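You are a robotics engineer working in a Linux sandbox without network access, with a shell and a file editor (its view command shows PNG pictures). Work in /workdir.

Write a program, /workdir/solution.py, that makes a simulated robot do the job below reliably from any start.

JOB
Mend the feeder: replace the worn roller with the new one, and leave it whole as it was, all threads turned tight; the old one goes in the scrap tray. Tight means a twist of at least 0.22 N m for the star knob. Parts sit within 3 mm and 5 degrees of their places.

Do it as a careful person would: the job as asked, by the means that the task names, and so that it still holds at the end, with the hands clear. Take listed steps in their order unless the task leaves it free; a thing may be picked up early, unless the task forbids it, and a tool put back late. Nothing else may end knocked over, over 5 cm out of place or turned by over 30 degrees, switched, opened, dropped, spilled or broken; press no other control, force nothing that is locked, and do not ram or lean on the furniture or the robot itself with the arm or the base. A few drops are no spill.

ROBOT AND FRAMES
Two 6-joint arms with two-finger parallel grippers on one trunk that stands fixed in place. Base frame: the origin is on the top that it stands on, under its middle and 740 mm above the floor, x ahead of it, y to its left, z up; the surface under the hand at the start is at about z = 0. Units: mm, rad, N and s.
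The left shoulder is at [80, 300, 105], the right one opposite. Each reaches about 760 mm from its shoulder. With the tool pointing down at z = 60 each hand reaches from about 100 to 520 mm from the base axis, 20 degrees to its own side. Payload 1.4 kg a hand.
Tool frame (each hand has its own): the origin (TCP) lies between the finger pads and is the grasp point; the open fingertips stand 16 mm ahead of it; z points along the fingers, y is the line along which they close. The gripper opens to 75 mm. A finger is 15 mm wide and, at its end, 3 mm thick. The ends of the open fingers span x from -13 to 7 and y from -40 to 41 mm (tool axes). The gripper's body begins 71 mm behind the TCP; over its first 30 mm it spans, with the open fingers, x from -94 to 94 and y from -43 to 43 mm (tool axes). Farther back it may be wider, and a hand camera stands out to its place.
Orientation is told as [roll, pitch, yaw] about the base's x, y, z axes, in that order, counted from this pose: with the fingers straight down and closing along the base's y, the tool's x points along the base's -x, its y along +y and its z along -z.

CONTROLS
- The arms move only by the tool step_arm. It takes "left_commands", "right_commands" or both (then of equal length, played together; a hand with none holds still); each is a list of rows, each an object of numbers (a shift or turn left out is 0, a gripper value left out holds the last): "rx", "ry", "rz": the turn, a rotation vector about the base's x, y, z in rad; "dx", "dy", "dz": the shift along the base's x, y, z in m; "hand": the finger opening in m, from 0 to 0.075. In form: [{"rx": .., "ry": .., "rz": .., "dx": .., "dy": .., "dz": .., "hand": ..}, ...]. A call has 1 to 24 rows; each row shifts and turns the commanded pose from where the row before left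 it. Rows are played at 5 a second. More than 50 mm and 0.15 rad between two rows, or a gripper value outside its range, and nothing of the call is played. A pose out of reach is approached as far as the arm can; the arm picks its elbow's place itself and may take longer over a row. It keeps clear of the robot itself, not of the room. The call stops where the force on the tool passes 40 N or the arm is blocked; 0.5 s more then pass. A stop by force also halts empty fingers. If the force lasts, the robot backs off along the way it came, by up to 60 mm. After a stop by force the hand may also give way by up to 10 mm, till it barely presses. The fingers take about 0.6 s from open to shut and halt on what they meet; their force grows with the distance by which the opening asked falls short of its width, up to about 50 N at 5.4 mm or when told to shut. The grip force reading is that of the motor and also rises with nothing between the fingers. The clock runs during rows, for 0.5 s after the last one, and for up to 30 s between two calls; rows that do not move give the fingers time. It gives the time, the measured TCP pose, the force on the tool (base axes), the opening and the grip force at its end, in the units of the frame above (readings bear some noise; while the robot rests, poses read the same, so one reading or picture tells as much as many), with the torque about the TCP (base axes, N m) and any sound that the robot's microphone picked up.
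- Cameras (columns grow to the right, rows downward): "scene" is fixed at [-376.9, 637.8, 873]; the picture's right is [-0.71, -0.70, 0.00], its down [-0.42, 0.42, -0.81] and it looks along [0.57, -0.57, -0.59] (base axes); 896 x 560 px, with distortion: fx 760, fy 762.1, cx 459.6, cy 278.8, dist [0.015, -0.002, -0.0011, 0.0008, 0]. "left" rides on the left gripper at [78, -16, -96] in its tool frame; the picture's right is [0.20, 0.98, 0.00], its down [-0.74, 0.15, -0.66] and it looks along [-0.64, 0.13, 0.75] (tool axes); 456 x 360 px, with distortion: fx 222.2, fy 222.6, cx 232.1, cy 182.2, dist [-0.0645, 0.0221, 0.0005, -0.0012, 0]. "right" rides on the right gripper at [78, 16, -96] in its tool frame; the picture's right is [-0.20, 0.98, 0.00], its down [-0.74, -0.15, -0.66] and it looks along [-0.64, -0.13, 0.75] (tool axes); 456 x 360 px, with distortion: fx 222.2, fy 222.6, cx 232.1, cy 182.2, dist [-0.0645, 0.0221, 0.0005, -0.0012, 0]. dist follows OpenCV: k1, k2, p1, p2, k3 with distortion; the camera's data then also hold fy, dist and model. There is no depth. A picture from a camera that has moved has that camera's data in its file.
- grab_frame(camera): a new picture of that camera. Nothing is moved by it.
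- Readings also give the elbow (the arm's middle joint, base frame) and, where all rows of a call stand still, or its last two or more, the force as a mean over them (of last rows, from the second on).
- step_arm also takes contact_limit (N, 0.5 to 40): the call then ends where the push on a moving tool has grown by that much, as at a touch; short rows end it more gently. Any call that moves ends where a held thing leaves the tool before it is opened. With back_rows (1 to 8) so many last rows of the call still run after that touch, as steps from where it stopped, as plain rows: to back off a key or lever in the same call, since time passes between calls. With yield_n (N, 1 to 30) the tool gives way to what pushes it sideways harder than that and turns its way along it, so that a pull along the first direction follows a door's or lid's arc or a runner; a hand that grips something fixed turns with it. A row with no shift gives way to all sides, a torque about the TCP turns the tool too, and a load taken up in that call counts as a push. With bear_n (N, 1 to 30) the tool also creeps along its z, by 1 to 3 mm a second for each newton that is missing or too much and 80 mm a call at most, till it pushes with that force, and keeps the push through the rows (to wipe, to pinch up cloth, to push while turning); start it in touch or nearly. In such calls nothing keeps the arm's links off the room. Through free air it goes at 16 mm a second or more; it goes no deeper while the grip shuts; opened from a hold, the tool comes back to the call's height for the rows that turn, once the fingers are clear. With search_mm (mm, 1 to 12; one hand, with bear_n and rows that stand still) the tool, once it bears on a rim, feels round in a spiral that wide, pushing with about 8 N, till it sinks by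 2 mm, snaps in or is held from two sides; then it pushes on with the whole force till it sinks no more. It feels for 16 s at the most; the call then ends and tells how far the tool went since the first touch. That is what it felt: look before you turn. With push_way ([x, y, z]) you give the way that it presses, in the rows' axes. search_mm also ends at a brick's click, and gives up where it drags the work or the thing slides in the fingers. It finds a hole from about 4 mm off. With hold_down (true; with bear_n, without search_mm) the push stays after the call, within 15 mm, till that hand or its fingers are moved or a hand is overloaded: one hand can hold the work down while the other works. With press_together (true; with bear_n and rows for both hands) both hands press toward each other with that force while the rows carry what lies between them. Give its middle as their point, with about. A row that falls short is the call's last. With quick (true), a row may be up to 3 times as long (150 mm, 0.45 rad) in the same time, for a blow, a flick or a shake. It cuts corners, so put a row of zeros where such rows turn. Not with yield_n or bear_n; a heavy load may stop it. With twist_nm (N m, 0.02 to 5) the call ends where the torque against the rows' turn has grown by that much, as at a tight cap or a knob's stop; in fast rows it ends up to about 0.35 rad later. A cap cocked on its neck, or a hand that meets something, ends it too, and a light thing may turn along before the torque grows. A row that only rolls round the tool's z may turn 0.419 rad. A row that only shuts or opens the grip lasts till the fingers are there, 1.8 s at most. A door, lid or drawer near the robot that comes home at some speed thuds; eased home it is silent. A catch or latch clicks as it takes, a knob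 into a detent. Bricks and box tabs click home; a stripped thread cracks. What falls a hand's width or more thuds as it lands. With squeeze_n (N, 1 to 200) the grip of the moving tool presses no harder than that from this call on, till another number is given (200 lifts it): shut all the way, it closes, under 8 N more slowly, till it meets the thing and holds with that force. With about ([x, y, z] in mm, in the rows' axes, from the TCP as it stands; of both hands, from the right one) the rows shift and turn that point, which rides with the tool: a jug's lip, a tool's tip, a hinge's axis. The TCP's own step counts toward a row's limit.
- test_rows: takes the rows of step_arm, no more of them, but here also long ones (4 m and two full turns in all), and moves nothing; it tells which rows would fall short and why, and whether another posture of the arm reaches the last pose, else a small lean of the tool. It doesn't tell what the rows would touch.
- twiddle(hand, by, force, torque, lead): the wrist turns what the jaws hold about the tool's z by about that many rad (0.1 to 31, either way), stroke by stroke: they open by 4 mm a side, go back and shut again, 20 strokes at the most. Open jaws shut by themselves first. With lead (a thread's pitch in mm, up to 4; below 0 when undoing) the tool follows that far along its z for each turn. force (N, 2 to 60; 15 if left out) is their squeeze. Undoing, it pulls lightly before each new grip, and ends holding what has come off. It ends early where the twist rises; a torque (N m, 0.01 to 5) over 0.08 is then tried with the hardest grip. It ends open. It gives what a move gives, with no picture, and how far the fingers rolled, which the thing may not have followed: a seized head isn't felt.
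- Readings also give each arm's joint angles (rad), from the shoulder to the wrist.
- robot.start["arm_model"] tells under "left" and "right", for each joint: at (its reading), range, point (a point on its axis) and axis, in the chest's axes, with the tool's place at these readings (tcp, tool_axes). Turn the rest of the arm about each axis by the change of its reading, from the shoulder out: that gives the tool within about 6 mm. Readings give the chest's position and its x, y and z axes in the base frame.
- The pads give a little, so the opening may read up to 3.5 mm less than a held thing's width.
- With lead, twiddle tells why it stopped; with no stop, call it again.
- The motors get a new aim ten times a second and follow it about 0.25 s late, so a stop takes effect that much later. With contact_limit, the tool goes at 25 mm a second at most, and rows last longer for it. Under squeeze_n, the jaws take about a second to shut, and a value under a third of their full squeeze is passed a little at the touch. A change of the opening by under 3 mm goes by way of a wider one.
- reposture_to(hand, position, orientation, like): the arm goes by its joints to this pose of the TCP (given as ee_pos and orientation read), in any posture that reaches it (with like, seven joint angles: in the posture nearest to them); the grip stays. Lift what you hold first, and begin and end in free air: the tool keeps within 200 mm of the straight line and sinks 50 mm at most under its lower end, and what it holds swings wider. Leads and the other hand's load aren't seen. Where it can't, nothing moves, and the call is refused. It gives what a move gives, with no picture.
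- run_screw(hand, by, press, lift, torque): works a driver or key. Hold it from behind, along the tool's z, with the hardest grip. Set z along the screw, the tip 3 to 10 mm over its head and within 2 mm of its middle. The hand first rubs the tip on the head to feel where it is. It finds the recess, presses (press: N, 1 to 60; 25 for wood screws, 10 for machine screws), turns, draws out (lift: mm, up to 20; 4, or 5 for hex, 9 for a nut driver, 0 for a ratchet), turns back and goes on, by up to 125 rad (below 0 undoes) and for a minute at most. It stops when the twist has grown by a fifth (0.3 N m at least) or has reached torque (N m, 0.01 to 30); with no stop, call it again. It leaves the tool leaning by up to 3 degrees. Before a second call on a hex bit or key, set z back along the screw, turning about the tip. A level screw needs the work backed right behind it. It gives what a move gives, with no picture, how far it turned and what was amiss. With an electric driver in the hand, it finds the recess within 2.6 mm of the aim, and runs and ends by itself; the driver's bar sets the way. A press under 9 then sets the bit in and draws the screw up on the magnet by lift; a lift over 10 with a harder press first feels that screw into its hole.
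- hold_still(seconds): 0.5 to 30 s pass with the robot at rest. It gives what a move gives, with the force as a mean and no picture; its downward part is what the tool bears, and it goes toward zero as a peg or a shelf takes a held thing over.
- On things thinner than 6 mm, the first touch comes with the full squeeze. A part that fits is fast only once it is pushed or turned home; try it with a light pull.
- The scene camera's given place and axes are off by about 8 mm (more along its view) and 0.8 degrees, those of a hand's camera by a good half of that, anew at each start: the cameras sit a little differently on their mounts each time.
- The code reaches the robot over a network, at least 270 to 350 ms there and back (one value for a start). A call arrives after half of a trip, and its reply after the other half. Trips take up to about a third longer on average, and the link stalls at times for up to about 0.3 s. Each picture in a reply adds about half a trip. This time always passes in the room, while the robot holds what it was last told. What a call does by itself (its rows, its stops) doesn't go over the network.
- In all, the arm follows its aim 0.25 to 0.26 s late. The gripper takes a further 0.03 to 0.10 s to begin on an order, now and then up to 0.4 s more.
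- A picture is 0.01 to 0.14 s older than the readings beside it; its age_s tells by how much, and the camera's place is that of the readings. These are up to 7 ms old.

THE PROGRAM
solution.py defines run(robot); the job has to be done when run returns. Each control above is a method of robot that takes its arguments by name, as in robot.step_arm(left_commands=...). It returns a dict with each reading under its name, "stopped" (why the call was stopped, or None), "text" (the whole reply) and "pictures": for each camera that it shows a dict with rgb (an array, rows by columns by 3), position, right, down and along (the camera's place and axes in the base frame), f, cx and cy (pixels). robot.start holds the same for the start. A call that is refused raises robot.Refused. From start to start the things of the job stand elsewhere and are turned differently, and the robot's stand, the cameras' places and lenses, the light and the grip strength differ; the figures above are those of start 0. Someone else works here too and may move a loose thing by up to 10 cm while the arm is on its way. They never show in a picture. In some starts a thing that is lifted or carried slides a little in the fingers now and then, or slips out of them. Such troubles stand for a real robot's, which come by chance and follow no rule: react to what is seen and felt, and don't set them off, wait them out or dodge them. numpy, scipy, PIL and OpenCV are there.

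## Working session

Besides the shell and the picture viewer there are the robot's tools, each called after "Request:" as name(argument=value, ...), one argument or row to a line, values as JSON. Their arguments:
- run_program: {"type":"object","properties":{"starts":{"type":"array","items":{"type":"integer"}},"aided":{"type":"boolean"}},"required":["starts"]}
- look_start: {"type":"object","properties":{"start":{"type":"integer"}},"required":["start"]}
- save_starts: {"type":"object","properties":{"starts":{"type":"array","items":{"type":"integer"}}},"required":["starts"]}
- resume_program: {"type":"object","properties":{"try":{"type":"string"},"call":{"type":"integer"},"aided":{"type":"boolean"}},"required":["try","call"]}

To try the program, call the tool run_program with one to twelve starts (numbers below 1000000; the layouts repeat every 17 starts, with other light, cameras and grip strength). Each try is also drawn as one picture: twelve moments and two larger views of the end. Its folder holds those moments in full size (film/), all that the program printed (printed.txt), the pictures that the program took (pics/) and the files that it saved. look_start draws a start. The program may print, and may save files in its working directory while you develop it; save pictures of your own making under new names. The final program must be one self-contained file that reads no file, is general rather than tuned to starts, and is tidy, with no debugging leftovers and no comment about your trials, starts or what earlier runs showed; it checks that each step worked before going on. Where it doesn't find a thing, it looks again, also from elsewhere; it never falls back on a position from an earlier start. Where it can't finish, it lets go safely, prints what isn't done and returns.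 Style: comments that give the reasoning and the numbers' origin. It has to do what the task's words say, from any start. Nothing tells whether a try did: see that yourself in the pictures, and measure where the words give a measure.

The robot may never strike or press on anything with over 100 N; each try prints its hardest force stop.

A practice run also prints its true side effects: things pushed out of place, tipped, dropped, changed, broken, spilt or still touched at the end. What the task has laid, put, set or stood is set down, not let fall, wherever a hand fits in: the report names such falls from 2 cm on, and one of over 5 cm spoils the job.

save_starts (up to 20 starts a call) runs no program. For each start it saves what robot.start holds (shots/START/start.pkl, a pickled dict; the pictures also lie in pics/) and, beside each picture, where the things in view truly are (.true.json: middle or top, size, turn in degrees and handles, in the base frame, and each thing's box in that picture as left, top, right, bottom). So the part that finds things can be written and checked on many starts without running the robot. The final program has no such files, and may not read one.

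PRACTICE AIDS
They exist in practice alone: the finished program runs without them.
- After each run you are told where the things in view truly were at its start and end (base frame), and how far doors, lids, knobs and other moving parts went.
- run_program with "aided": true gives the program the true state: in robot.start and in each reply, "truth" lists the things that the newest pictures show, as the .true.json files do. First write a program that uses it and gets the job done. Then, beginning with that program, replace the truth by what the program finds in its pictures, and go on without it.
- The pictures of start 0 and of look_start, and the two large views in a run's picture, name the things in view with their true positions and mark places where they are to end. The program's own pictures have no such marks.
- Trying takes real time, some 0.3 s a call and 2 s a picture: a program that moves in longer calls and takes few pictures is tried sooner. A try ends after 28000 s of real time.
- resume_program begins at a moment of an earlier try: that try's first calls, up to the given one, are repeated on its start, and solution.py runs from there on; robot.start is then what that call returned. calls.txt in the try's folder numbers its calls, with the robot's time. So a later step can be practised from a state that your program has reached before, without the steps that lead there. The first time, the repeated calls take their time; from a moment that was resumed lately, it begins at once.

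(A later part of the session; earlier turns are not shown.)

```bash
cd /workdir/dev/parts; cat 10_geom.py 20_cam.py 30_model.py
```

```text
from itertools import combinations

import numpy as np
import cv2
from scipy.spatial import ConvexHull
from scipy.spatial.transform import Rotation

# ---------------------------------------------------------------- poses (4x4, mm and rad)

UP = np.array([0.0, 0.0, 1.0])
TOOL_DOWN = np.diag([-1.0, 1.0, -1.0])      # the tool's axes at orientation [0, 0, 0]


def rot(vector):
    return cv2.Rodrigues(np.asarray(vector, float))[0]


def rotvec(matrix):
    return Rotation.from_matrix(matrix).as_rotvec()


def pose(axes=None, place=(0, 0, 0)):
    T = np.eye(4)
    if axes is not None:
        T[:3, :3] = axes
    T[:3, 3] = place
    return T


def inv(T):
    return pose(T[:3, :3].T, -T[:3, :3].T @ T[:3, 3])


def apply(T, points):
    return np.asarray(points, float) @ T[:3, :3].T + T[:3, 3]


def shifted(T, by):
    return pose(T[:3, :3], T[:3, 3] + by)


def unit(v):
    v = np.asarray(v, float)
    return v / np.maximum(np.linalg.norm(v, axis=-1, keepdims=True), 1e-12)


def wrap(angle, period=2 * np.pi):
    return (angle + period / 2) % period - period / 2


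def tool_pose(place, yaw=0.0, lean=0.0):
    """Fingers down, turned by yaw, then leaned about their closing line (over 0: tips away from the camera)."""
    return pose(rot(yaw * UP) @ rot([0, -lean, 0]) @ TOOL_DOWN, place)


def yaw_of(T):
    """A tool's or a part's turn about the vertical, told by its y axis: the line that the grip closes along."""
    return np.arctan2(-T[0, 1], T[1, 1])


def upright(place, yaw=0.0):
    return pose(rot(yaw * UP), place)


def tilt_of(T):
    return np.arccos(np.clip(T[2, 2], -1, 1))


def gap(A, B):
    """Shift and turn, both in base axes, that lead from pose A to pose B."""
    return B[:3, 3] - A[:3, 3], rotvec(B[:3, :3] @ A[:3, :3].T)


# ---------------------------------------------------------------- kinematics

class Chain:
    """One arm's joints as robot.start["arm_model"] tells them, moved into the base frame."""

    def __init__(self, model, chest):
        used = [i for i, axis in enumerate(model["axis"]) if np.linalg.norm(axis) > 0.5]
        self.used = used
        self.rest = np.array(model["at"])[used]
        self.range = np.array(model["range"])[used]
        self.points = np.array(model["point"])[used] + chest
        self.axes = unit(np.array(model["axis"])[used])
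        u, _, vt = np.linalg.svd(np.array(model["tool_axes"]).T)
        self.tool = pose(u @ vt, np.array(model["tcp"]) + chest)

    def forward(self, q):
        """The tool's pose, and each joint's point and axis."""
        R, t = np.eye(3), np.zeros(3)
        points, axes = np.empty((6, 3)), np.empty((6, 3))
        for i in range(6):
            points[i], axes[i] = R @ self.points[i] + t, R @ self.axes[i]
            step = rot(self.axes[i] * (q[i] - self.rest[i]))
            t = t + R @ (self.points[i] - step @ self.points[i])
            R = R @ step
        return pose(R, t) @ self.tool, points, axes

    @staticmethod
    def jacobian(T, points, axes):
        return np.vstack([np.cross(axes, T[:3, 3] - points).T, axes.T])

    def first_guess(self, T):
        q = self.rest.copy()
        offset = T[:3, 3] - self.points[0]
        heading = np.arctan2(offset[1], offset[0])
        rest = self.tool[:3, 3] - self.points[0]
        q[0] += (heading - np.arctan2(rest[1], rest[0])) * self.axes[0, 2]
        q[5] += wrap(yaw_of(T) - heading) * np.sign(self.axes[5, 2])
        return q

    def solve(self, T, near=None):
        """Joint angles for a tool pose in the elbow-up posture, ranges not minded; None if too far."""
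        q = self.first_guess(T) if near is None else near
        weight = np.array([1, 1, 1, 200, 200, 200.0])
        for _ in range(25):
            now, points, axes = self.forward(q)
            miss = np.concatenate(gap(now, T)) * weight
            if np.linalg.norm(miss) < 0.05:
                return q
            J = self.jacobian(now, points, axes) * weight[:, None]
            step = np.linalg.solve(J.T @ J + 4 * np.eye(6), J.T @ miss)
            q = q + step / max(1.0, np.abs(step).max() / 0.4)
        return None

    def room(self, q):
        """The least way (rad) that any joint has left; below 0 if out of reach."""
        return -1.0 if q is None else float(min((q - self.range[:, 0]).min(), (self.range[:, 1] - q).min()))

    def rates(self, q):
        return self.jacobian(*self.forward(q))

# ---------------------------------------------------------------- pictures

class View:
    """One picture with its lens and its place T (columns: right, down, along)."""

    def __init__(self, picture):
        self.rgb = np.ascontiguousarray(picture["rgb"])
        self.height, self.width = self.rgb.shape[:2]
        self.K = np.array([[picture["f"], 0, picture["cx"]],
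                           [0, picture.get("fy", picture["f"]), picture["cy"]], [0, 0, 1.0]])
        self.dist = np.array(picture.get("dist", np.zeros(5)), float)
        u, _, vt = np.linalg.svd(np.array([picture["right"], picture["down"], picture["along"]], float).T)
        self.given = pose(u @ vt, picture["position"])
        self.T = self.given

    def pixels(self, local):
        """Pixels of points that are given in the camera's own axes."""
        depth = np.maximum(local[..., 2], 1e-3)
        x, y = np.clip(local[..., 0] / depth, -3, 3), np.clip(local[..., 1] / depth, -3, 3)
        k1, k2, p1, p2, k3 = self.dist
        r2 = x * x + y * y
        radial = 1 + r2 * (k1 + r2 * (k2 + r2 * k3))
        u = x * radial + 2 * p1 * x * y + p2 * (r2 + 2 * x * x)
        v = y * radial + p1 * (r2 + 2 * y * y) + 2 * p2 * x * y
        return np.stack([u * self.K[0, 0] + self.K[0, 2], v * self.K[1, 1] + self.K[1, 2]], -1)

    def project(self, points):
        return self.pixels(apply(inv(self.T), points))

    def rays(self, pixels):
        """Directions through pixels, in the camera's own axes, with a depth of 1."""
        flat = cv2.undistortPoints(np.asarray(pixels, float).reshape(-1, 1, 2), self.K, self.dist)[:, 0]
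        return np.column_stack([flat, np.ones(len(flat))])

    def on_level(self, pixels, z):
        """Where the rays through pixels meet the level plane at height z."""
        rays = self.rays(pixels) @ self.T[:3, :3].T
        reach = (z - self.T[2, 3]) / np.minimum(rays[:, 2], -1e-3)
        return self.T[:3, 3] + rays * reach[:, None]

    def inside(self, pixels, border=1.0):
        u, v = pixels[..., 0], pixels[..., 1]
        return (u >= border) & (v >= border) & (u <= self.width - 1 - border) & (v <= self.height - 1 - border)


def sample(image, pixels):
    """An image's values at any array of pixels, interpolated."""
    flat = pixels.reshape(1, -1, 2).astype(np.float32)
    parts = [cv2.remap(image, flat[:, i:i + 30000], None, cv2.INTER_LINEAR, borderMode=cv2.BORDER_REPLICATE)[0]
             for i in range(0, flat.shape[1], 30000)]
    if not parts:
        return np.zeros(pixels.shape[:-1] + image.shape[2:], image.dtype)
    return np.concatenate(parts).reshape(pixels.shape[:-1] + image.shape[2:])


# Each material in log colour, counted from the bench top in the same picture, which cancels the
# light and the camera's cast: least and most brightness, log(R/G), log(B/G), and their spread.
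MATERIALS = {
    "bench": (-1.1, 0.5, 0.00, 0.00, 0.030, 0.040),
    "green": (-1.3, 0.3, -0.26, 0.11, 0.055, 0.050),
    "blue": (-1.7, 0.3, -0.55, 0.52, 0.130, 0.130),
    "red": (-1.6, 0.4, 0.68, 0.14, 0.240, 0.075),
    "black": (-2.6, -0.65, -0.14, 0.21, 0.070, 0.080),
    "alu": (-0.6, 0.9, -0.13, 0.19, 0.060, 0.070),
    "steel": (-1.0, 0.4, -0.15, 0.17, 0.060, 0.070),
    "white": (-0.4, 0.9, -0.16, 0.21, 0.040, 0.050),
    "worn": (-1.5, 0.1, 0.08, -0.34, 0.070, 0.130),
    "brass": (-1.5, 0.4, 0.13, -0.50, 0.090, 0.200),
}


def log_colour(rgb):
    logs = np.log(cv2.GaussianBlur(rgb.astype(np.float32), (0, 0), 0.7) + 8)   # 8 tames the grain in the dark
    return np.dstack([logs.mean(2), logs[..., 0] - logs[..., 1], logs[..., 2] - logs[..., 1]])


def bench_colour(view, raw):
    """The commonest orange among the pixels that look at the bench within the arms' reach."""
    grid = np.mgrid[2:view.width:4, 2:view.height:4].reshape(2, -1).T
    spot = view.on_level(grid, 0)
    colour = raw[grid[:, 1], grid[:, 0]]
    colour = colour[(np.abs(spot[:, 0] - 270) < 250) & (np.abs(spot[:, 1]) < 600) & (colour[:, 0] > 3.8)
                    & (colour[:, 2] < -0.03) & (colour[:, 1] < 0.45)]
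    warmth = colour[:, 1] - colour[:, 2]
    if len(colour) < 300 or np.percentile(warmth, 85) < 0.15:
        return None
    middle = np.median(colour[warmth > np.percentile(warmth, 85) - 0.08], 0)
    for width in (0.08, 0.05, 0.04):
        near = np.linalg.norm(colour[:, 1:] - middle[1:], axis=1) < width
        if near.any():
            middle = np.median(colour[near], 0)
    return middle


def likeness(colour, material):
    """From 0 to 1: how well colours suit a material."""
    low, high, a, b, spread_a, spread_b = MATERIALS[material]
    off = np.maximum(np.maximum(low - colour[..., 0], colour[..., 0] - high), 0) / 0.15
    return np.exp(-0.5 * (off ** 2 + ((colour[..., 1] - a) / spread_a) ** 2 + ((colour[..., 2] - b) / spread_b) ** 2))

# ---------------------------------------------------------------- shapes

class Solid:
    """A convex body of one material; the parts are unions of these."""

    def __init__(self, points, material):
        hull = ConvexHull(points)
        self.points = np.asarray(points, float)[hull.vertices]
        self.planes = hull.equations[np.unique(np.round(hull.equations, 3), axis=0, return_index=True)[1]]
        self.middle = (self.points.min(0) + self.points.max(0)) / 2
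        self.radius = np.linalg.norm(self.points - self.middle, axis=1).max()
        self.material = material

    def hit(self, origin, rays):
        """How far each unit ray goes till it enters the body; inf if it misses."""
        result = np.full(len(rays), np.inf)
        to = self.middle - origin
        near = np.flatnonzero(to @ to - (rays @ to) ** 2 < self.radius ** 2)
        if len(near):
            rate = rays[near] @ self.planes[:, :3].T
            rate[np.abs(rate) < 1e-9] = 1e-9
            t = -(self.planes[:, :3] @ origin + self.planes[:, 3]) / rate
            enter = np.where(rate < 0, t, -np.inf).max(1)
            leave = np.where(rate > 0, t, np.inf).min(1)
            result[near] = np.where((enter <= leave) & (enter > 0), enter, np.inf)
        return result


def turned(profile, material, at=(0, 0), sides=32, phase=0.0):
    """A body of revolution about an upright axis, from its (radius, height) pairs."""
    angles = phase + np.arange(sides) * 2 * np.pi / sides
    return Solid([[at[0] + r * np.cos(a), at[1] + r * np.sin(a), z] for r, z in profile for a in angles], material)


def rod(radius, low, high, material, at=(0, 0), bevel=0.0, sides=32):
    profile = [(radius, low + bevel), (radius, high - bevel)]
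    if bevel:
        profile += [(radius - bevel, low), (radius - bevel, high)]
    return turned(profile, material, at, sides)


def block(low, high, material, bevel=0.0):
    low, high = np.array(low, float), np.array(high, float)
    points = []
    for corner in np.ndindex(2, 2, 2):
        inward = bevel * (1 - 2 * np.array(corner))
        for axis in range(3):
            points.append(np.where(corner, high, low) + inward * (np.arange(3) != axis))
    return Solid(points, material)


def corners(solids):
    return np.vstack([solid.points for solid in solids])


def skin(solids, step=9.0):
    """Points all over the solids: their corners and, on those with few corners, lines between them."""
    lines = [np.linspace(a, b, int(np.linalg.norm(b - a) / step) + 2) for solid in solids if len(solid.points) <= 8
             for a, b in combinations(solid.points, 2)]
    return np.unique(np.round(np.vstack(lines + [corners(solids)]) * 2) / 2, axis=0)


class Item:
    """A thing's solids and its pose."""

    def __init__(self, name, solids, T):
        self.name, self.solids, self.T = name, solids, T


class Kind:
    """A sort of part. It is gripped along its y, grip_height over its underside, and looks the same
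    after a turn by period. rests are the tilts (rad, about its x) at which it can lie on a level."""

    def __init__(self, solids, period, rests=(0.0,), grip_height=None):
        self.solids, self.period, self.grip_height = solids, period, grip_height
        self.material, self.skin = solids[0].material, skin(solids)
        self.size = np.ptp(self.skin, axis=0)
        self.middle = np.array([0, 0, self.size[2] / 2])
        self.rests = []
        for tilt in rests:
            T = pose(rot([tilt, 0, 0]))
            self.rests.append(shifted(T, -np.r_[apply(T, self.middle)[:2], apply(T, self.skin)[:, 2].min()]))

    def lying(self, step):
        """Its poses at rest around the origin, turned in steps of about this size."""
        for rest in self.rests:
            period = self.period if abs(rest[2, 2]) > 0.99 else 2 * np.pi
            for yaw in np.linspace(-period / 2, period / 2, max(int(period / step), 1), endpoint=False):
                yield upright((0, 0, 0), yaw if period > step else 0.0) @ rest


# The feeder's own frame: origin on the bench under the middle shaft, y along the bar, the label
# toward -x. All sizes (mm) are measured on the parts from close pictures.
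SHAFTS, STUDS = (-60.0, 0.0, 60.0), (-115.0, 115.0)
ROLLER_SEAT, COLLAR_SEAT, BAR_SEAT, KNOB_SEAT = 22.0, 64.0, 83.0, 97.0
SHAFT_TOP, STUD_TOP = 95.0, 107.5

FRAME = [block([-49.8, -144.4, 0], [49.8, 144.4, 16.3], "green", 2.7),
         block([-47.2, -50, 16], [-32.9, 50, 16.5], "white")]
FRAME += [turned([(6.2, 16), (6.2, 20.7)], "black", (x, y), 6) for x in (-35.9, 35.9) for y in (-134, 134)]
FRAME += [rod(9.8, 16, BAR_SEAT, "steel", (0, y)) for y in STUDS]
FRAME += [rod(4, BAR_SEAT, STUD_TOP, "steel", (0, y), 0.7, 16) for y in STUDS]
FRAME += [rod(5, 16, SHAFT_TOP, "steel", (0, y), 1.3, 16) for y in SHAFTS]

# The loose parts have their origin in the middle of their underside. A grip height leaves the finger
# tips, 6 mm below it, clear of what the part stands on. A knob on its side leans on its hub, at 64 degrees.
HUB = [rod(13, 0.0, 0.3, "white"), rod(13, 41.9, 42.2, "white"), rod(6, -0.1, 0.3, "black"), rod(6, 42, 42.3, "black")]
HOLES = [rod(5.5 if x in SHAFTS else 4.8, -0.05, 14.05, "black", (x, 0), sides=20) for x in SHAFTS + STUDS]
LOBES = [rod(6.5, 13, 26, "black", (12.5 * np.cos(a), 12.5 * np.sin(a)), 1.5, 16) for a in np.arange(6) * np.pi / 3]
ROUND = 1e-3
ROLLER = Kind([rod(23.9, 0.1, 42.1, "blue", bevel=1.75)] + HUB, ROUND, (0, np.pi / 2), 27)
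WORN = Kind([rod(22, 0.1, 42.1, "worn", bevel=2)] + HUB, ROUND, (0, np.pi / 2), 27)
COLLAR = Kind([rod(12, 0, 18, "brass")], ROUND, (0, np.pi / 2), 10)
BAR = Kind([block([-135, -16, 0], [135, 16, 14], "alu")] + HOLES, np.pi, (0,), 9)
KNOB = Kind([rod(10, 0, 13, "black"), rod(15, 13, 26, "black", bevel=1.5, sides=18)] + LOBES,
            np.pi / 3, (0, np.pi, np.radians(64)), 14)
TRAY_FLOOR = 4.0
TRAY = Kind([block([-65, -65, 0], [65, 65, TRAY_FLOOR], "red")]
            + [block([-65, a, 0], [65, a + 4, 35], "red") for a in (-65, 61)]
            + [block([a, -65, 0], [a + 4, 65, 35], "red") for a in (-65, 61)], np.pi / 2)

# Where each part sits in the feeder's frame, and the whole feeder as one body to search for.
ROLLER_SEATS = [upright([0, y, ROLLER_SEAT]) for y in SHAFTS]
COLLAR_SEATS = [upright([0, y, COLLAR_SEAT]) for y in SHAFTS]
BAR_SEATS = [upright([0, 0, BAR_SEAT], np.pi / 2)]
KNOB_SEATS = [upright([0, y, KNOB_SEAT], np.pi / 2) for y in STUDS]
FEEDER = Kind(FRAME + [Solid(apply(seat, solid.points), solid.material) for kind, seats in (
    (ROLLER, ROLLER_SEATS), (COLLAR, COLLAR_SEATS), (BAR, BAR_SEATS), (KNOB, KNOB_SEATS))
    for seat in seats for solid in kind.solids[:2]], np.pi)

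# The left hand's fingers as its camera sees them, measured at several openings: from the root along
# the outer edge to the tip and back along the inner edge, y counted from the pad's face. The right
# hand is its mirror image.
FINGER_LINES = {
    -1: np.array([[7.2, -24.6, -56.9], [6.9, -6.4, -12.7], [6.3, -1.9, 15.0], [5.0, 0.7, 15.5],
                  [-8.7, 0.8, 12.3], [-59.1, -2.3, -41.6]]),
    1: np.array([[7.5, 22.4, -52.7], [7.1, 6.2, -12.4], [6.7, 1.7, 14.4], [4.3, 0.1, 16.5],
                 [-6.8, -0.4, 15.2], [-59.2, 3.0, -41.5]]),
}
# One finger and the gripper's body, a little too large, for what they hide.
FINGER = {side: [Solid(np.array([[8, -1, 17], [8, 4, 17], [-10, -1, 17], [-10, 4, 17], [8, -1, -13], [8, 8, -13],
                                 [-37, 0, -13]]) * [1, side, 1], "black"),
                 Solid(np.array([[8, -1, -13], [8, 8, -13], [-37, 0, -13], [8, 27, -57], [8, 27, -75], [8, 0, -75],
                                 [-78, 1, -57], [-78, 27, -57]]) * [1, side, 1], "black")] for side in (-1, 1)}
PALM = [block([-90, -66, -95], [14, 66, -65], "black")]


def gripper_items(T, width):
    return [Item("hand", PALM, T)] + [Item("hand", FINGER[s], T @ pose(None, [0, s * width / 2, 0])) for s in (-1, 1)]


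GRIP_POINT = np.array([0.0, 0.0, 10.0])      # in the tool frame, 6 mm short of the finger tips
FINGER_SKIN = {side: skin(FINGER[side]) for side in (-1, 1)}
BODY_SKIN = np.mgrid[-94:94:19j, -43:43:9j, -101:-71:2j].reshape(3, -1).T      # as the robot's data give it


def gripper_skin(width):
    return np.vstack([BODY_SKIN] + [FINGER_SKIN[s] + [0, s * width / 2, 0] for s in (-1, 1)])
```

```bash
cd /workdir/dev/parts; cat 40_fit.py 45_find.py
```

```text
# ---------------------------------------------------------------- fitting shapes to pictures

def cast(view, items, pixels):
    """For each pixel the distance to what it sees, and that solid's number in the list of
    (item, solid) pairs that is returned with them; -1 stands for the bench."""
    rays = unit(view.rays(pixels)) @ view.T[:3, :3].T
    origin = view.T[:3, 3]
    depth = np.where(rays[:, 2] < 0, -origin[2] / np.minimum(rays[:, 2], -1e-6), 1e6)
    seen, pairs = np.full(len(pixels), -1), []
    for item in items:
        local_origin, local_rays = apply(inv(item.T), origin), rays @ item.T[:3, :3]
        for solid in item.solids:
            distance = solid.hit(local_origin, local_rays)
            nearer = distance < depth
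            depth[nearer], seen[nearer] = distance[nearer], len(pairs)
            pairs.append((item, solid))
    return depth, seen, pairs


def outline(view, item, solid, step):
    """Points (base frame) along a solid's silhouette, with their pixels and outward normals."""
    local = apply(inv(view.T) @ item.T, solid.points)
    if local[:, 2].min() < 5:
        return None
    flat = local[:, :2] / local[:, 2:]
    a = cv2.convexHull(flat.astype(np.float32), returnPoints=False)[:, 0]
    b = np.roll(a, -1)
    lengths = np.linalg.norm(flat[b] - flat[a], axis=1) * view.K[0, 0] + 1e-9
    ends = np.r_[0, np.cumsum(lengths)]
    count = int(np.clip(ends[-1] / step, 10, 600))
    along = (np.arange(count) + 0.5) * ends[-1] / count
    k = np.searchsorted(ends, along) - 1
    a, b, share = a[k], b[k], (along - ends[k]) / lengths[k]
    share = share * local[a, 2] / (share * local[a, 2] + (1 - share) * local[b, 2])   # undoes the perspective
    run = solid.points[b] - solid.points[a]
    points = apply(item.T, solid.points[a] + share[:, None] * run)
    pixels = view.project(points)
    tangent = unit(view.project(points + 0.1 * unit(run) @ item.T[:3, :3].T) - pixels)
    keep = view.inside(pixels, 4)
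    return points[keep], pixels[keep], np.column_stack([tangent[:, 1], -tangent[:, 0]])[keep]


def contrast(inner, outer):
    """The change of colour to expect from one material to another. Brightness counts only at
    black and white things: on the others it is mostly shading."""
    low, high, a, b = np.array(MATERIALS[outer][:4]) - np.array(MATERIALS[inner][:4])
    telling = {inner, outer} & {"black", "white"} and not {inner, outer} & {"blue", "worn", "brass", "red"}
    return np.array([0.35 * np.clip((low + high) / 2, -1, 1) if telling else 0.0, a, b])


def visible_edges(view, targets, items, step):
    """The stretches of the targets' outlines that nothing hides and that part two colours."""
    found = [(item, solid, outline(view, item, solid, step)) for item in targets for solid in item.solids]
    found = [entry for entry in found if entry[2] is not None and len(entry[2][0])]
    if not found:
        return None
    points, pixels, normals = (np.vstack([entry[2][k] for entry in found]) for k in range(3))
    depth, seen, pairs = cast(view, items, np.vstack([pixels + k * normals for k in (-0.8, 0.8, 3.0)]))
    depth, seen = depth.reshape(3, -1), seen.reshape(3, -1)
    own = np.concatenate([[pairs.index((item, solid))] * len(line[0]) for item, solid, line in found])
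    names = list(MATERIALS)
    kind = np.array([names.index(solid.material) for _, solid in pairs] + [names.index("bench")])
    of_hand = np.array([item.name == "hand" for item, _ in pairs] + [False])
    table = np.array([[contrast(inner, outer) for outer in names] for inner in names])
    change = table[kind[own], kind[seen[1]]]
    keep = ((seen[0] == own) & (depth[1] > depth[0] - 6) & (kind[seen[1]] == kind[seen[2]]) & ~of_hand[seen[2]]
            & (np.linalg.norm(change, axis=1) > 0.13))
    return (points[keep], pixels[keep], normals[keep], change[keep], own[keep]) if keep.sum() >= 6 else None


def find_edges(view, pixels, normals, change, reach):
    """How far out along each normal the expected edge lies (px), and whether there is one."""
    steps = np.arange(-reach - 2, reach + 2.01, 0.5)
    lines = pixels[:, None] + steps[None, :, None] * normals[:, None]
    side = np.column_stack([-normals[:, 1], normals[:, 0]])[:, None]
    both = np.dstack([view.rgb.astype(np.float32)]), view.colour
    rgb, colour = ((sample(image, lines - side) + sample(image, lines) + sample(image, lines + side)) / 3
                   for image in both)
    slope = rgb[:, 4:-2] - rgb[:, 2:-4]
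    grey = slope.mean(2)
    slope = np.sqrt(grey ** 2 + 3 * ((slope - grey[..., None]) ** 2).sum(2))   # hue counts more than shading
    across = (colour[:, 7:-1] + colour[:, 8:] - colour[:, 1:-7] - colour[:, :-8]) * [0.175, 0.5, 0.5]
    agree = np.clip((across * change[:, None]).sum(2) / (change ** 2).sum(1)[:, None], 0, 0.8)
    before, here, after, steps = slope[:, :-2], slope[:, 1:-1], slope[:, 2:], steps[4:-4]
    score = agree * np.sqrt(np.minimum(here, 40)) * np.exp(-0.5 * (steps / reach) ** 2)
    score[(here < before) | (here < after) | (here < 3) | (agree < 0.25)] = 0
    best = np.arange(len(pixels)), score.argmax(1)
    bend = np.minimum(before[best] - 2 * here[best] + after[best], -1e-6)
    return steps[best[1]] + 0.25 * (before[best] - after[best]) / bend, score[best] > 0


def twist_pose(twist, pivot):
    """The motion that shifts by twist[:3] and turns by twist[3:] about the pivot."""
    R = rot(twist[3:])
    return pose(R, pivot + twist[:3] - R @ pivot)


def twist_of(motion, pivot):
    return np.r_[apply(motion, pivot) - pivot, rotvec(motion[:3, :3])]


class Fit:
    """What a picture tells of a pose: the share of the outline that was found in it, how many
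    points that are, and the information (inverse covariance) on a twist about the pivot."""
    share, count, info = 0.0, 0, np.zeros((6, 6))


def align(view, targets, items, pivot, spread, reaches, start=None, camera=False, step=3.0):
    """Moves the targets (or, with camera, the camera and the items named "hand" or "held") till
    their outlines lie on the picture's edges. spread is the covariance of that motion as a twist
    about the pivot, and start the twist by which they have been moved already."""
    fit, prior = Fit(), np.linalg.inv(spread)
    done = np.eye(4) if start is None else twist_pose(start, pivot)
    for reach in reaches:
        edges = visible_edges(view, targets, items, step)
        if edges is None:
            return Fit()
        points, pixels, normals, change, own = edges
        offset, found = find_edges(view, pixels, normals, change, reach)
        rates = np.empty((len(points), 6))
        for k in range(6):
            nudge = np.eye(6)[k] * (0.05 if k < 3 else 5e-4)
            moved = view.project(apply(twist_pose(-nudge if camera else nudge, pivot), points))
            rates[:, k] = ((moved - pixels) * normals).sum(1) / nudge[k]
        # Edges are found to 0.3 px, but some ten neighbours share an error, so each counts as 1 px.
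        so_far, twist = twist_of(done, pivot), np.zeros(6)
        for scale in np.geomspace(max(reach, 1.0), max(0.5, reach / 5), 6):
            weight = found / (1 + ((offset - rates @ twist) / scale) ** 2)
            info = rates.T @ (rates * weight[:, None])
            twist = np.linalg.solve(info + prior, rates.T @ (weight * offset) - prior @ so_far)
        motion = twist_pose(twist, pivot)
        done = motion @ done
        if camera:
            view.T = motion @ view.T
        for item in items:
            if item.name in ("hand", "held") if camera else item in targets:
                item.T = motion @ item.T
        good = found & (np.abs(offset - rates @ twist) < 1.0)
        fit.share, fit.count, fit.info = good.mean(), int(good.sum()), info
        fit.edges = pixels + offset[:, None] * normals, good, own
    return fit


def likeness_map(view, material, hidden, cell):
    """How much each cell of the picture speaks for (over 0) or against a material."""
    value = likeness(view.colour, material).astype(np.float32)
    value = cv2.resize(value, (view.width // cell, view.height // cell), interpolation=cv2.INTER_AREA)
    return np.where(hidden, 0, np.minimum(value, 0.6) - 0.2).astype(np.float32)


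def cells(view, cell, border=0):
    rows, columns = view.height // cell + 2 * border, view.width // cell + 2 * border
    grid = np.stack(np.meshgrid(np.arange(columns), np.arange(rows)), -1)
    return ((grid - border + 0.5) * cell - 0.5).reshape(-1, 2), (rows, columns)


def rough_turn(view, targets, items, span, cell=4):
    """The turn of a hand's camera (base axes), within span px, that best lays the targets' colours
    on the picture's. From afar a wrong place of the camera looks the same as a turn."""
    border = int(np.ceil(span / cell))
    pixels, shape = cells(view, cell)
    _, seen, _ = cast(view, [item for item in items if item.name in ("hand", "held")], pixels)
    hidden = (seen >= 0).reshape(shape)
    pixels, shape = cells(view, cell, border)
    _, seen, pairs = cast(view, [item for item in items if item.name not in ("hand", "held")], pixels)
    worth = {"blue": 2.0, "green": 1.0, "black": 1.5, "alu": 0.7, "white": 1.5, "worn": 2.0}
    layers = {m: np.array([item in targets and solid.material == m for item, solid in pairs] + [False])[seen]
              .reshape(shape) * np.float32(w) for m, w in worth.items()}
    around = cv2.dilate((sum(layers.values()) > 0).astype(np.uint8), np.ones((7, 7), np.uint8))
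    layers["bench"] = (around * (seen < 0).reshape(shape)).astype(np.float32) * 0.7
    maps = {m: likeness_map(view, m, hidden, cell) for m in layers}
    centre = (view.K[:2, 2] + 0.5) / cell - 0.5 + border
    best = (-np.inf, None)
    for roll in np.radians([0, -3, 3, -6, 6]):
        warp = cv2.getRotationMatrix2D(tuple(centre), np.degrees(roll), 1.0)
        score = sum(cv2.matchTemplate(cv2.warpAffine(layers[m], warp, shape[::-1]), maps[m], cv2.TM_CCORR)
                    for m in layers)
        _, top, _, at = cv2.minMaxLoc(score)
        if top > best[0]:
            best = top, (np.array(at) - border) * cell, roll, warp
    # The turn that carries the layers' pixels to where they were found, fitted over those pixels.
    _, shift, roll, warp = best
    was = pixels[(around > 0).ravel()][::7]
    if len(was) < 3:
        return np.zeros(3)
    now = ((((was + 0.5) / cell - 0.5 + border) @ warp[:, :2].T + warp[:, 2]) - border + 0.5) * cell - 0.5 - shift
    turn = Rotation.align_vectors(unit(view.rays(was)), unit(view.rays(now)))[0].as_rotvec()
    return view.T[:3, :3] @ turn


def fit_mount(shots, mount, mirrored):
    """The camera's pose in the tool frame, from the fingers' outlines in pictures at known openings.
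    The given mount is some 5 mm off, which would go straight into every grip."""
    flip = np.array([1, -1 if mirrored else 1, 1])

    def lines(width):
        points, runs, sides = [], [], []
        for side, line in FINGER_LINES.items():
            for k, count in enumerate((12, 7, 2, 4, 14)[:5 if width > 60 else 3]):
                share = (np.arange(count) + 0.5) / count * (0.8 if k == 4 else 0.86) + (0 if k == 4 else 0.07)
                points.append(line[k] + [0, side * width / 2, 0] + share[:, None] * (line[k + 1] - line[k]))
                runs += [unit(line[k + 1] - line[k])] * count
                sides += [-side * flip[1]] * count
        return np.vstack(points) * flip, np.array(runs) * flip, np.array(sides)

    prior = np.diag([1 / 4.0 ** 2] * 3 + [1 / 0.004 ** 2] * 3)
    total, share = np.zeros(6), 0.0
    for reach in (22, 16, 10, 6, 4, 3, 2):
        rates, offsets = [], []
        for view, width in shots:
            points, runs, sides = lines(width)
            at = lambda twist: view.pixels(apply(inv(twist_pose(twist, mount[:3, 3]) @ mount), points))
            pixels = at(total)
            tangent = unit(view.pixels(apply(inv(twist_pose(total, mount[:3, 3]) @ mount), points + 0.1 * runs)) - pixels)
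            normals = np.column_stack([tangent[:, 1], -tangent[:, 0]]) * sides[:, None]
            offset, found = find_edges(view, pixels, normals, np.tile([0.3, 0.03, -0.03], (len(points), 1)), reach)
            nudges = np.diag([0.05] * 3 + [5e-4] * 3)
            rates.append(np.column_stack([((at(total + n) - pixels) * normals).sum(1) / n.sum() for n in nudges])[found])
            offsets.append(offset[found])
        rates, offsets, twist = np.vstack(rates), np.concatenate(offsets), np.zeros(6)
        for scale in np.geomspace(reach, max(0.4, reach / 5), 6):
            weight = 2 / (1 + ((offsets - rates @ twist) / scale) ** 2)
            twist = np.linalg.solve(rates.T @ (rates * weight[:, None]) + prior,
                                    rates.T @ (weight * offsets) - prior @ total)
        total = total + twist
        share = (np.abs(offsets - rates @ twist) < 1).sum() / sum(len(lines(width)[0]) for _, width in shots)
    return twist_pose(total, mount[:3, 3]) @ mount, share

# ---------------------------------------------------------------- finding things by colour and shape

def suits(colour, material):
    """From 0 to 1; full where a colour is within one and a half spreads of the material's."""
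    return np.minimum(likeness(colour, material) / 0.3, 1).astype(np.float32)


def materials_seen(view, items, pixels):
    """For each pixel the material that it should show ("" for the bench), and the height of that point."""
    depth, seen, pairs = cast(view, items, pixels)
    height = view.T[2, 3] + depth * (unit(view.rays(pixels)) @ view.T[2, :3])
    return np.array([solid.material for _, solid in pairs] + [""])[seen], height


def widen(mask, by):
    return cv2.dilate(mask.astype(np.uint8), cv2.getStructuringElement(cv2.MORPH_ELLIPSE, (2 * by + 1,) * 2)) > 0


def patches(view, kind, others, level):
    """Places on the bench where the picture shows a patch of the kind's colour that is about large
    enough, and that none of the known things accounts for."""
    pixels, shape = cells(view, 2)
    coarse, coarse_shape = cells(view, 6)
    known = (materials_seen(view, others, coarse)[0] == kind.material).reshape(coarse_shape)
    known = cv2.resize(widen(known, 1).astype(np.uint8), shape[::-1], interpolation=cv2.INTER_NEAREST)
    places = view.on_level(pixels, level + kind.middle[2]).reshape(shape + (3,))
    near = (np.abs(places[..., 0] - 280) < 380) & (np.abs(places[..., 1]) < 800)
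    mask = (suits(sample(view.colour, pixels), kind.material).reshape(shape) > 0.5) & (known == 0) & near
    count, labels = cv2.connectedComponents(cv2.morphologyEx(mask.astype(np.uint8), cv2.MORPH_OPEN, np.ones((2, 2))))
    area = (2 * np.linalg.norm(places - view.T[:3, 3], axis=2) / view.K[0, 0]) ** 2
    sums = [np.bincount(labels.ravel(), (area * value).ravel(), count)[1:] for value in (1, *places.transpose(2, 0, 1))]
    share = sums[0] / np.prod(np.sort(kind.size)[1:])
    order = [k for k in np.argsort(np.abs(np.log(share))) if 0.06 < share[k] < 6]
    return [np.array([sums[1][k], sums[2][k], 0]) / sums[0][k] + level * UP for k in order]


class Patch:
    """The picture laid flat around a place, at a kind's mid height, to be compared with its shape."""

    def __init__(self, view, kind, others, place, span):
        self.view, self.kind, self.place = view, kind, place
        self.cell = np.clip(kind.size.max() / 28, 1.2, 4.5)
        centre = place + kind.middle
        slant = np.linalg.norm((view.T[:3, 3] - centre)[:2]) / max(view.T[2, 3] - centre[2], 1)
        self.half = int((np.hypot(*kind.size[:2]) / 2 + kind.size[2] * min(slant, 2) * 0.7) / self.cell) + 6
        self.free = int(span / self.cell)
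        steps = np.arange(-self.half - self.free, self.half + self.free + 1) * self.cell
        points = centre + np.dstack([*np.meshgrid(steps, steps), np.zeros((len(steps),) * 2)])
        self.pixels = view.project(points)
        shape, flat = self.pixels.shape[:2], self.pixels.reshape(-1, 2)
        known, height = (a.reshape(shape) for a in materials_seen(view, others, flat))
        hidden = (known != "") & ((height > centre[2] + kind.size[2] / 2) | (known == kind.material))
        self.shown = view.inside(self.pixels) & ~widen(hidden, 2)
        colour = sample(view.colour, self.pixels)
        self.suits = {m: suits(colour, m) for m in {solid.material for solid in kind.solids}}
        self.suits[""] = np.where(known != "", 1 - self.suits[kind.material], suits(colour, "bench"))

    def compare(self, lying):
        """Slides the shape over the picture. Gives the best score and pose, and there the share of the
        shape that is in sight and how much of that, and of a rim around it, has the right colour."""
        size, free = 2 * self.half + 1, self.free
        pixels = self.pixels[free:free + size, free:free + size].reshape(-1, 2)
        seen = materials_seen(self.view, [Item("", self.kind.solids, shifted(lying, self.place))], pixels)[0]
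        seen = seen.reshape(size, size)
        layers = {m: seen == m for m in self.suits}
        layers[""] = widen(seen != "", 5) & ~widen(seen != "", 1)
        score = sum(cv2.matchTemplate((self.suits[m] - 0.45) * self.shown, layer.astype(np.float32), cv2.TM_CCORR)
                    for m, layer in layers.items())
        _, top, _, (column, row) = cv2.minMaxLoc(score)
        window = np.s_[row:row + size, column:column + size]
        shown = self.shown[window]
        right = sum(self.suits[m][window] * layer for m, layer in layers.items())
        inside, rim = shown & (seen != ""), shown & layers[""]
        sight = inside.sum() / max((seen != "").sum(), 1)
        match = right[inside].mean() * right[rim].mean() if inside.any() and rim.any() else 0.0
        return top, shifted(lying, self.place + [(column - free) * self.cell, (row - free) * self.cell, 0]), sight, match


def refine(view, item, others, reaches=(6, 4, 3, 2), shift=5.0, rise=1.0, turn=0.15):
    """Fits a thing that rests on a level to the picture's edges."""
    spread = np.diag(np.array([shift, shift, rise, 0.002, 0.002, turn]) ** 2)
    pivot = apply(item.T, corners(item.solids)).mean(0)
    return align(view, [item], others + [item], pivot, spread, reaches, step=2.0)


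def judge(view, kind, T, others):
    """For a thing that should be at T: the share of it in sight, and how well the colours bear it out."""
    place = np.r_[apply(T, kind.middle)[:2], apply(T, kind.skin)[:, 2].min()]
    return Patch(view, kind, others, place, 0).compare(shifted(T, -place))[2:]


def find(view, kind, others, levels=(0.0,), least=0.4):
    """The pose of a thing of this kind that rests on one of the levels, or None."""
    best, size = (least, None), kind.size.max()
    for level in levels:
        for place in patches(view, kind, others, level)[:5]:
            patch = Patch(view, kind, others, place, 0.6 * size)
            step = np.clip(24 / size, 0.12, 0.3)      # the ends are then 6 mm off at the most
            _, T, sight, match = max((patch.compare(lying) for lying in kind.lying(step)), key=lambda found: found[0])
            if sight < 0.25 or match < 0.6 * least:
                continue
            item = Item("", kind.solids, T)
            refine(view, item, others, (10, 6, 4, 3, 2), rise=0.5)
            for T in (item.T, T):
                sight, match = judge(view, kind, T, others)
                if sight > 0.25 and match > best[0]:
                    best = match + 0.05, T
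    return best[1]
```

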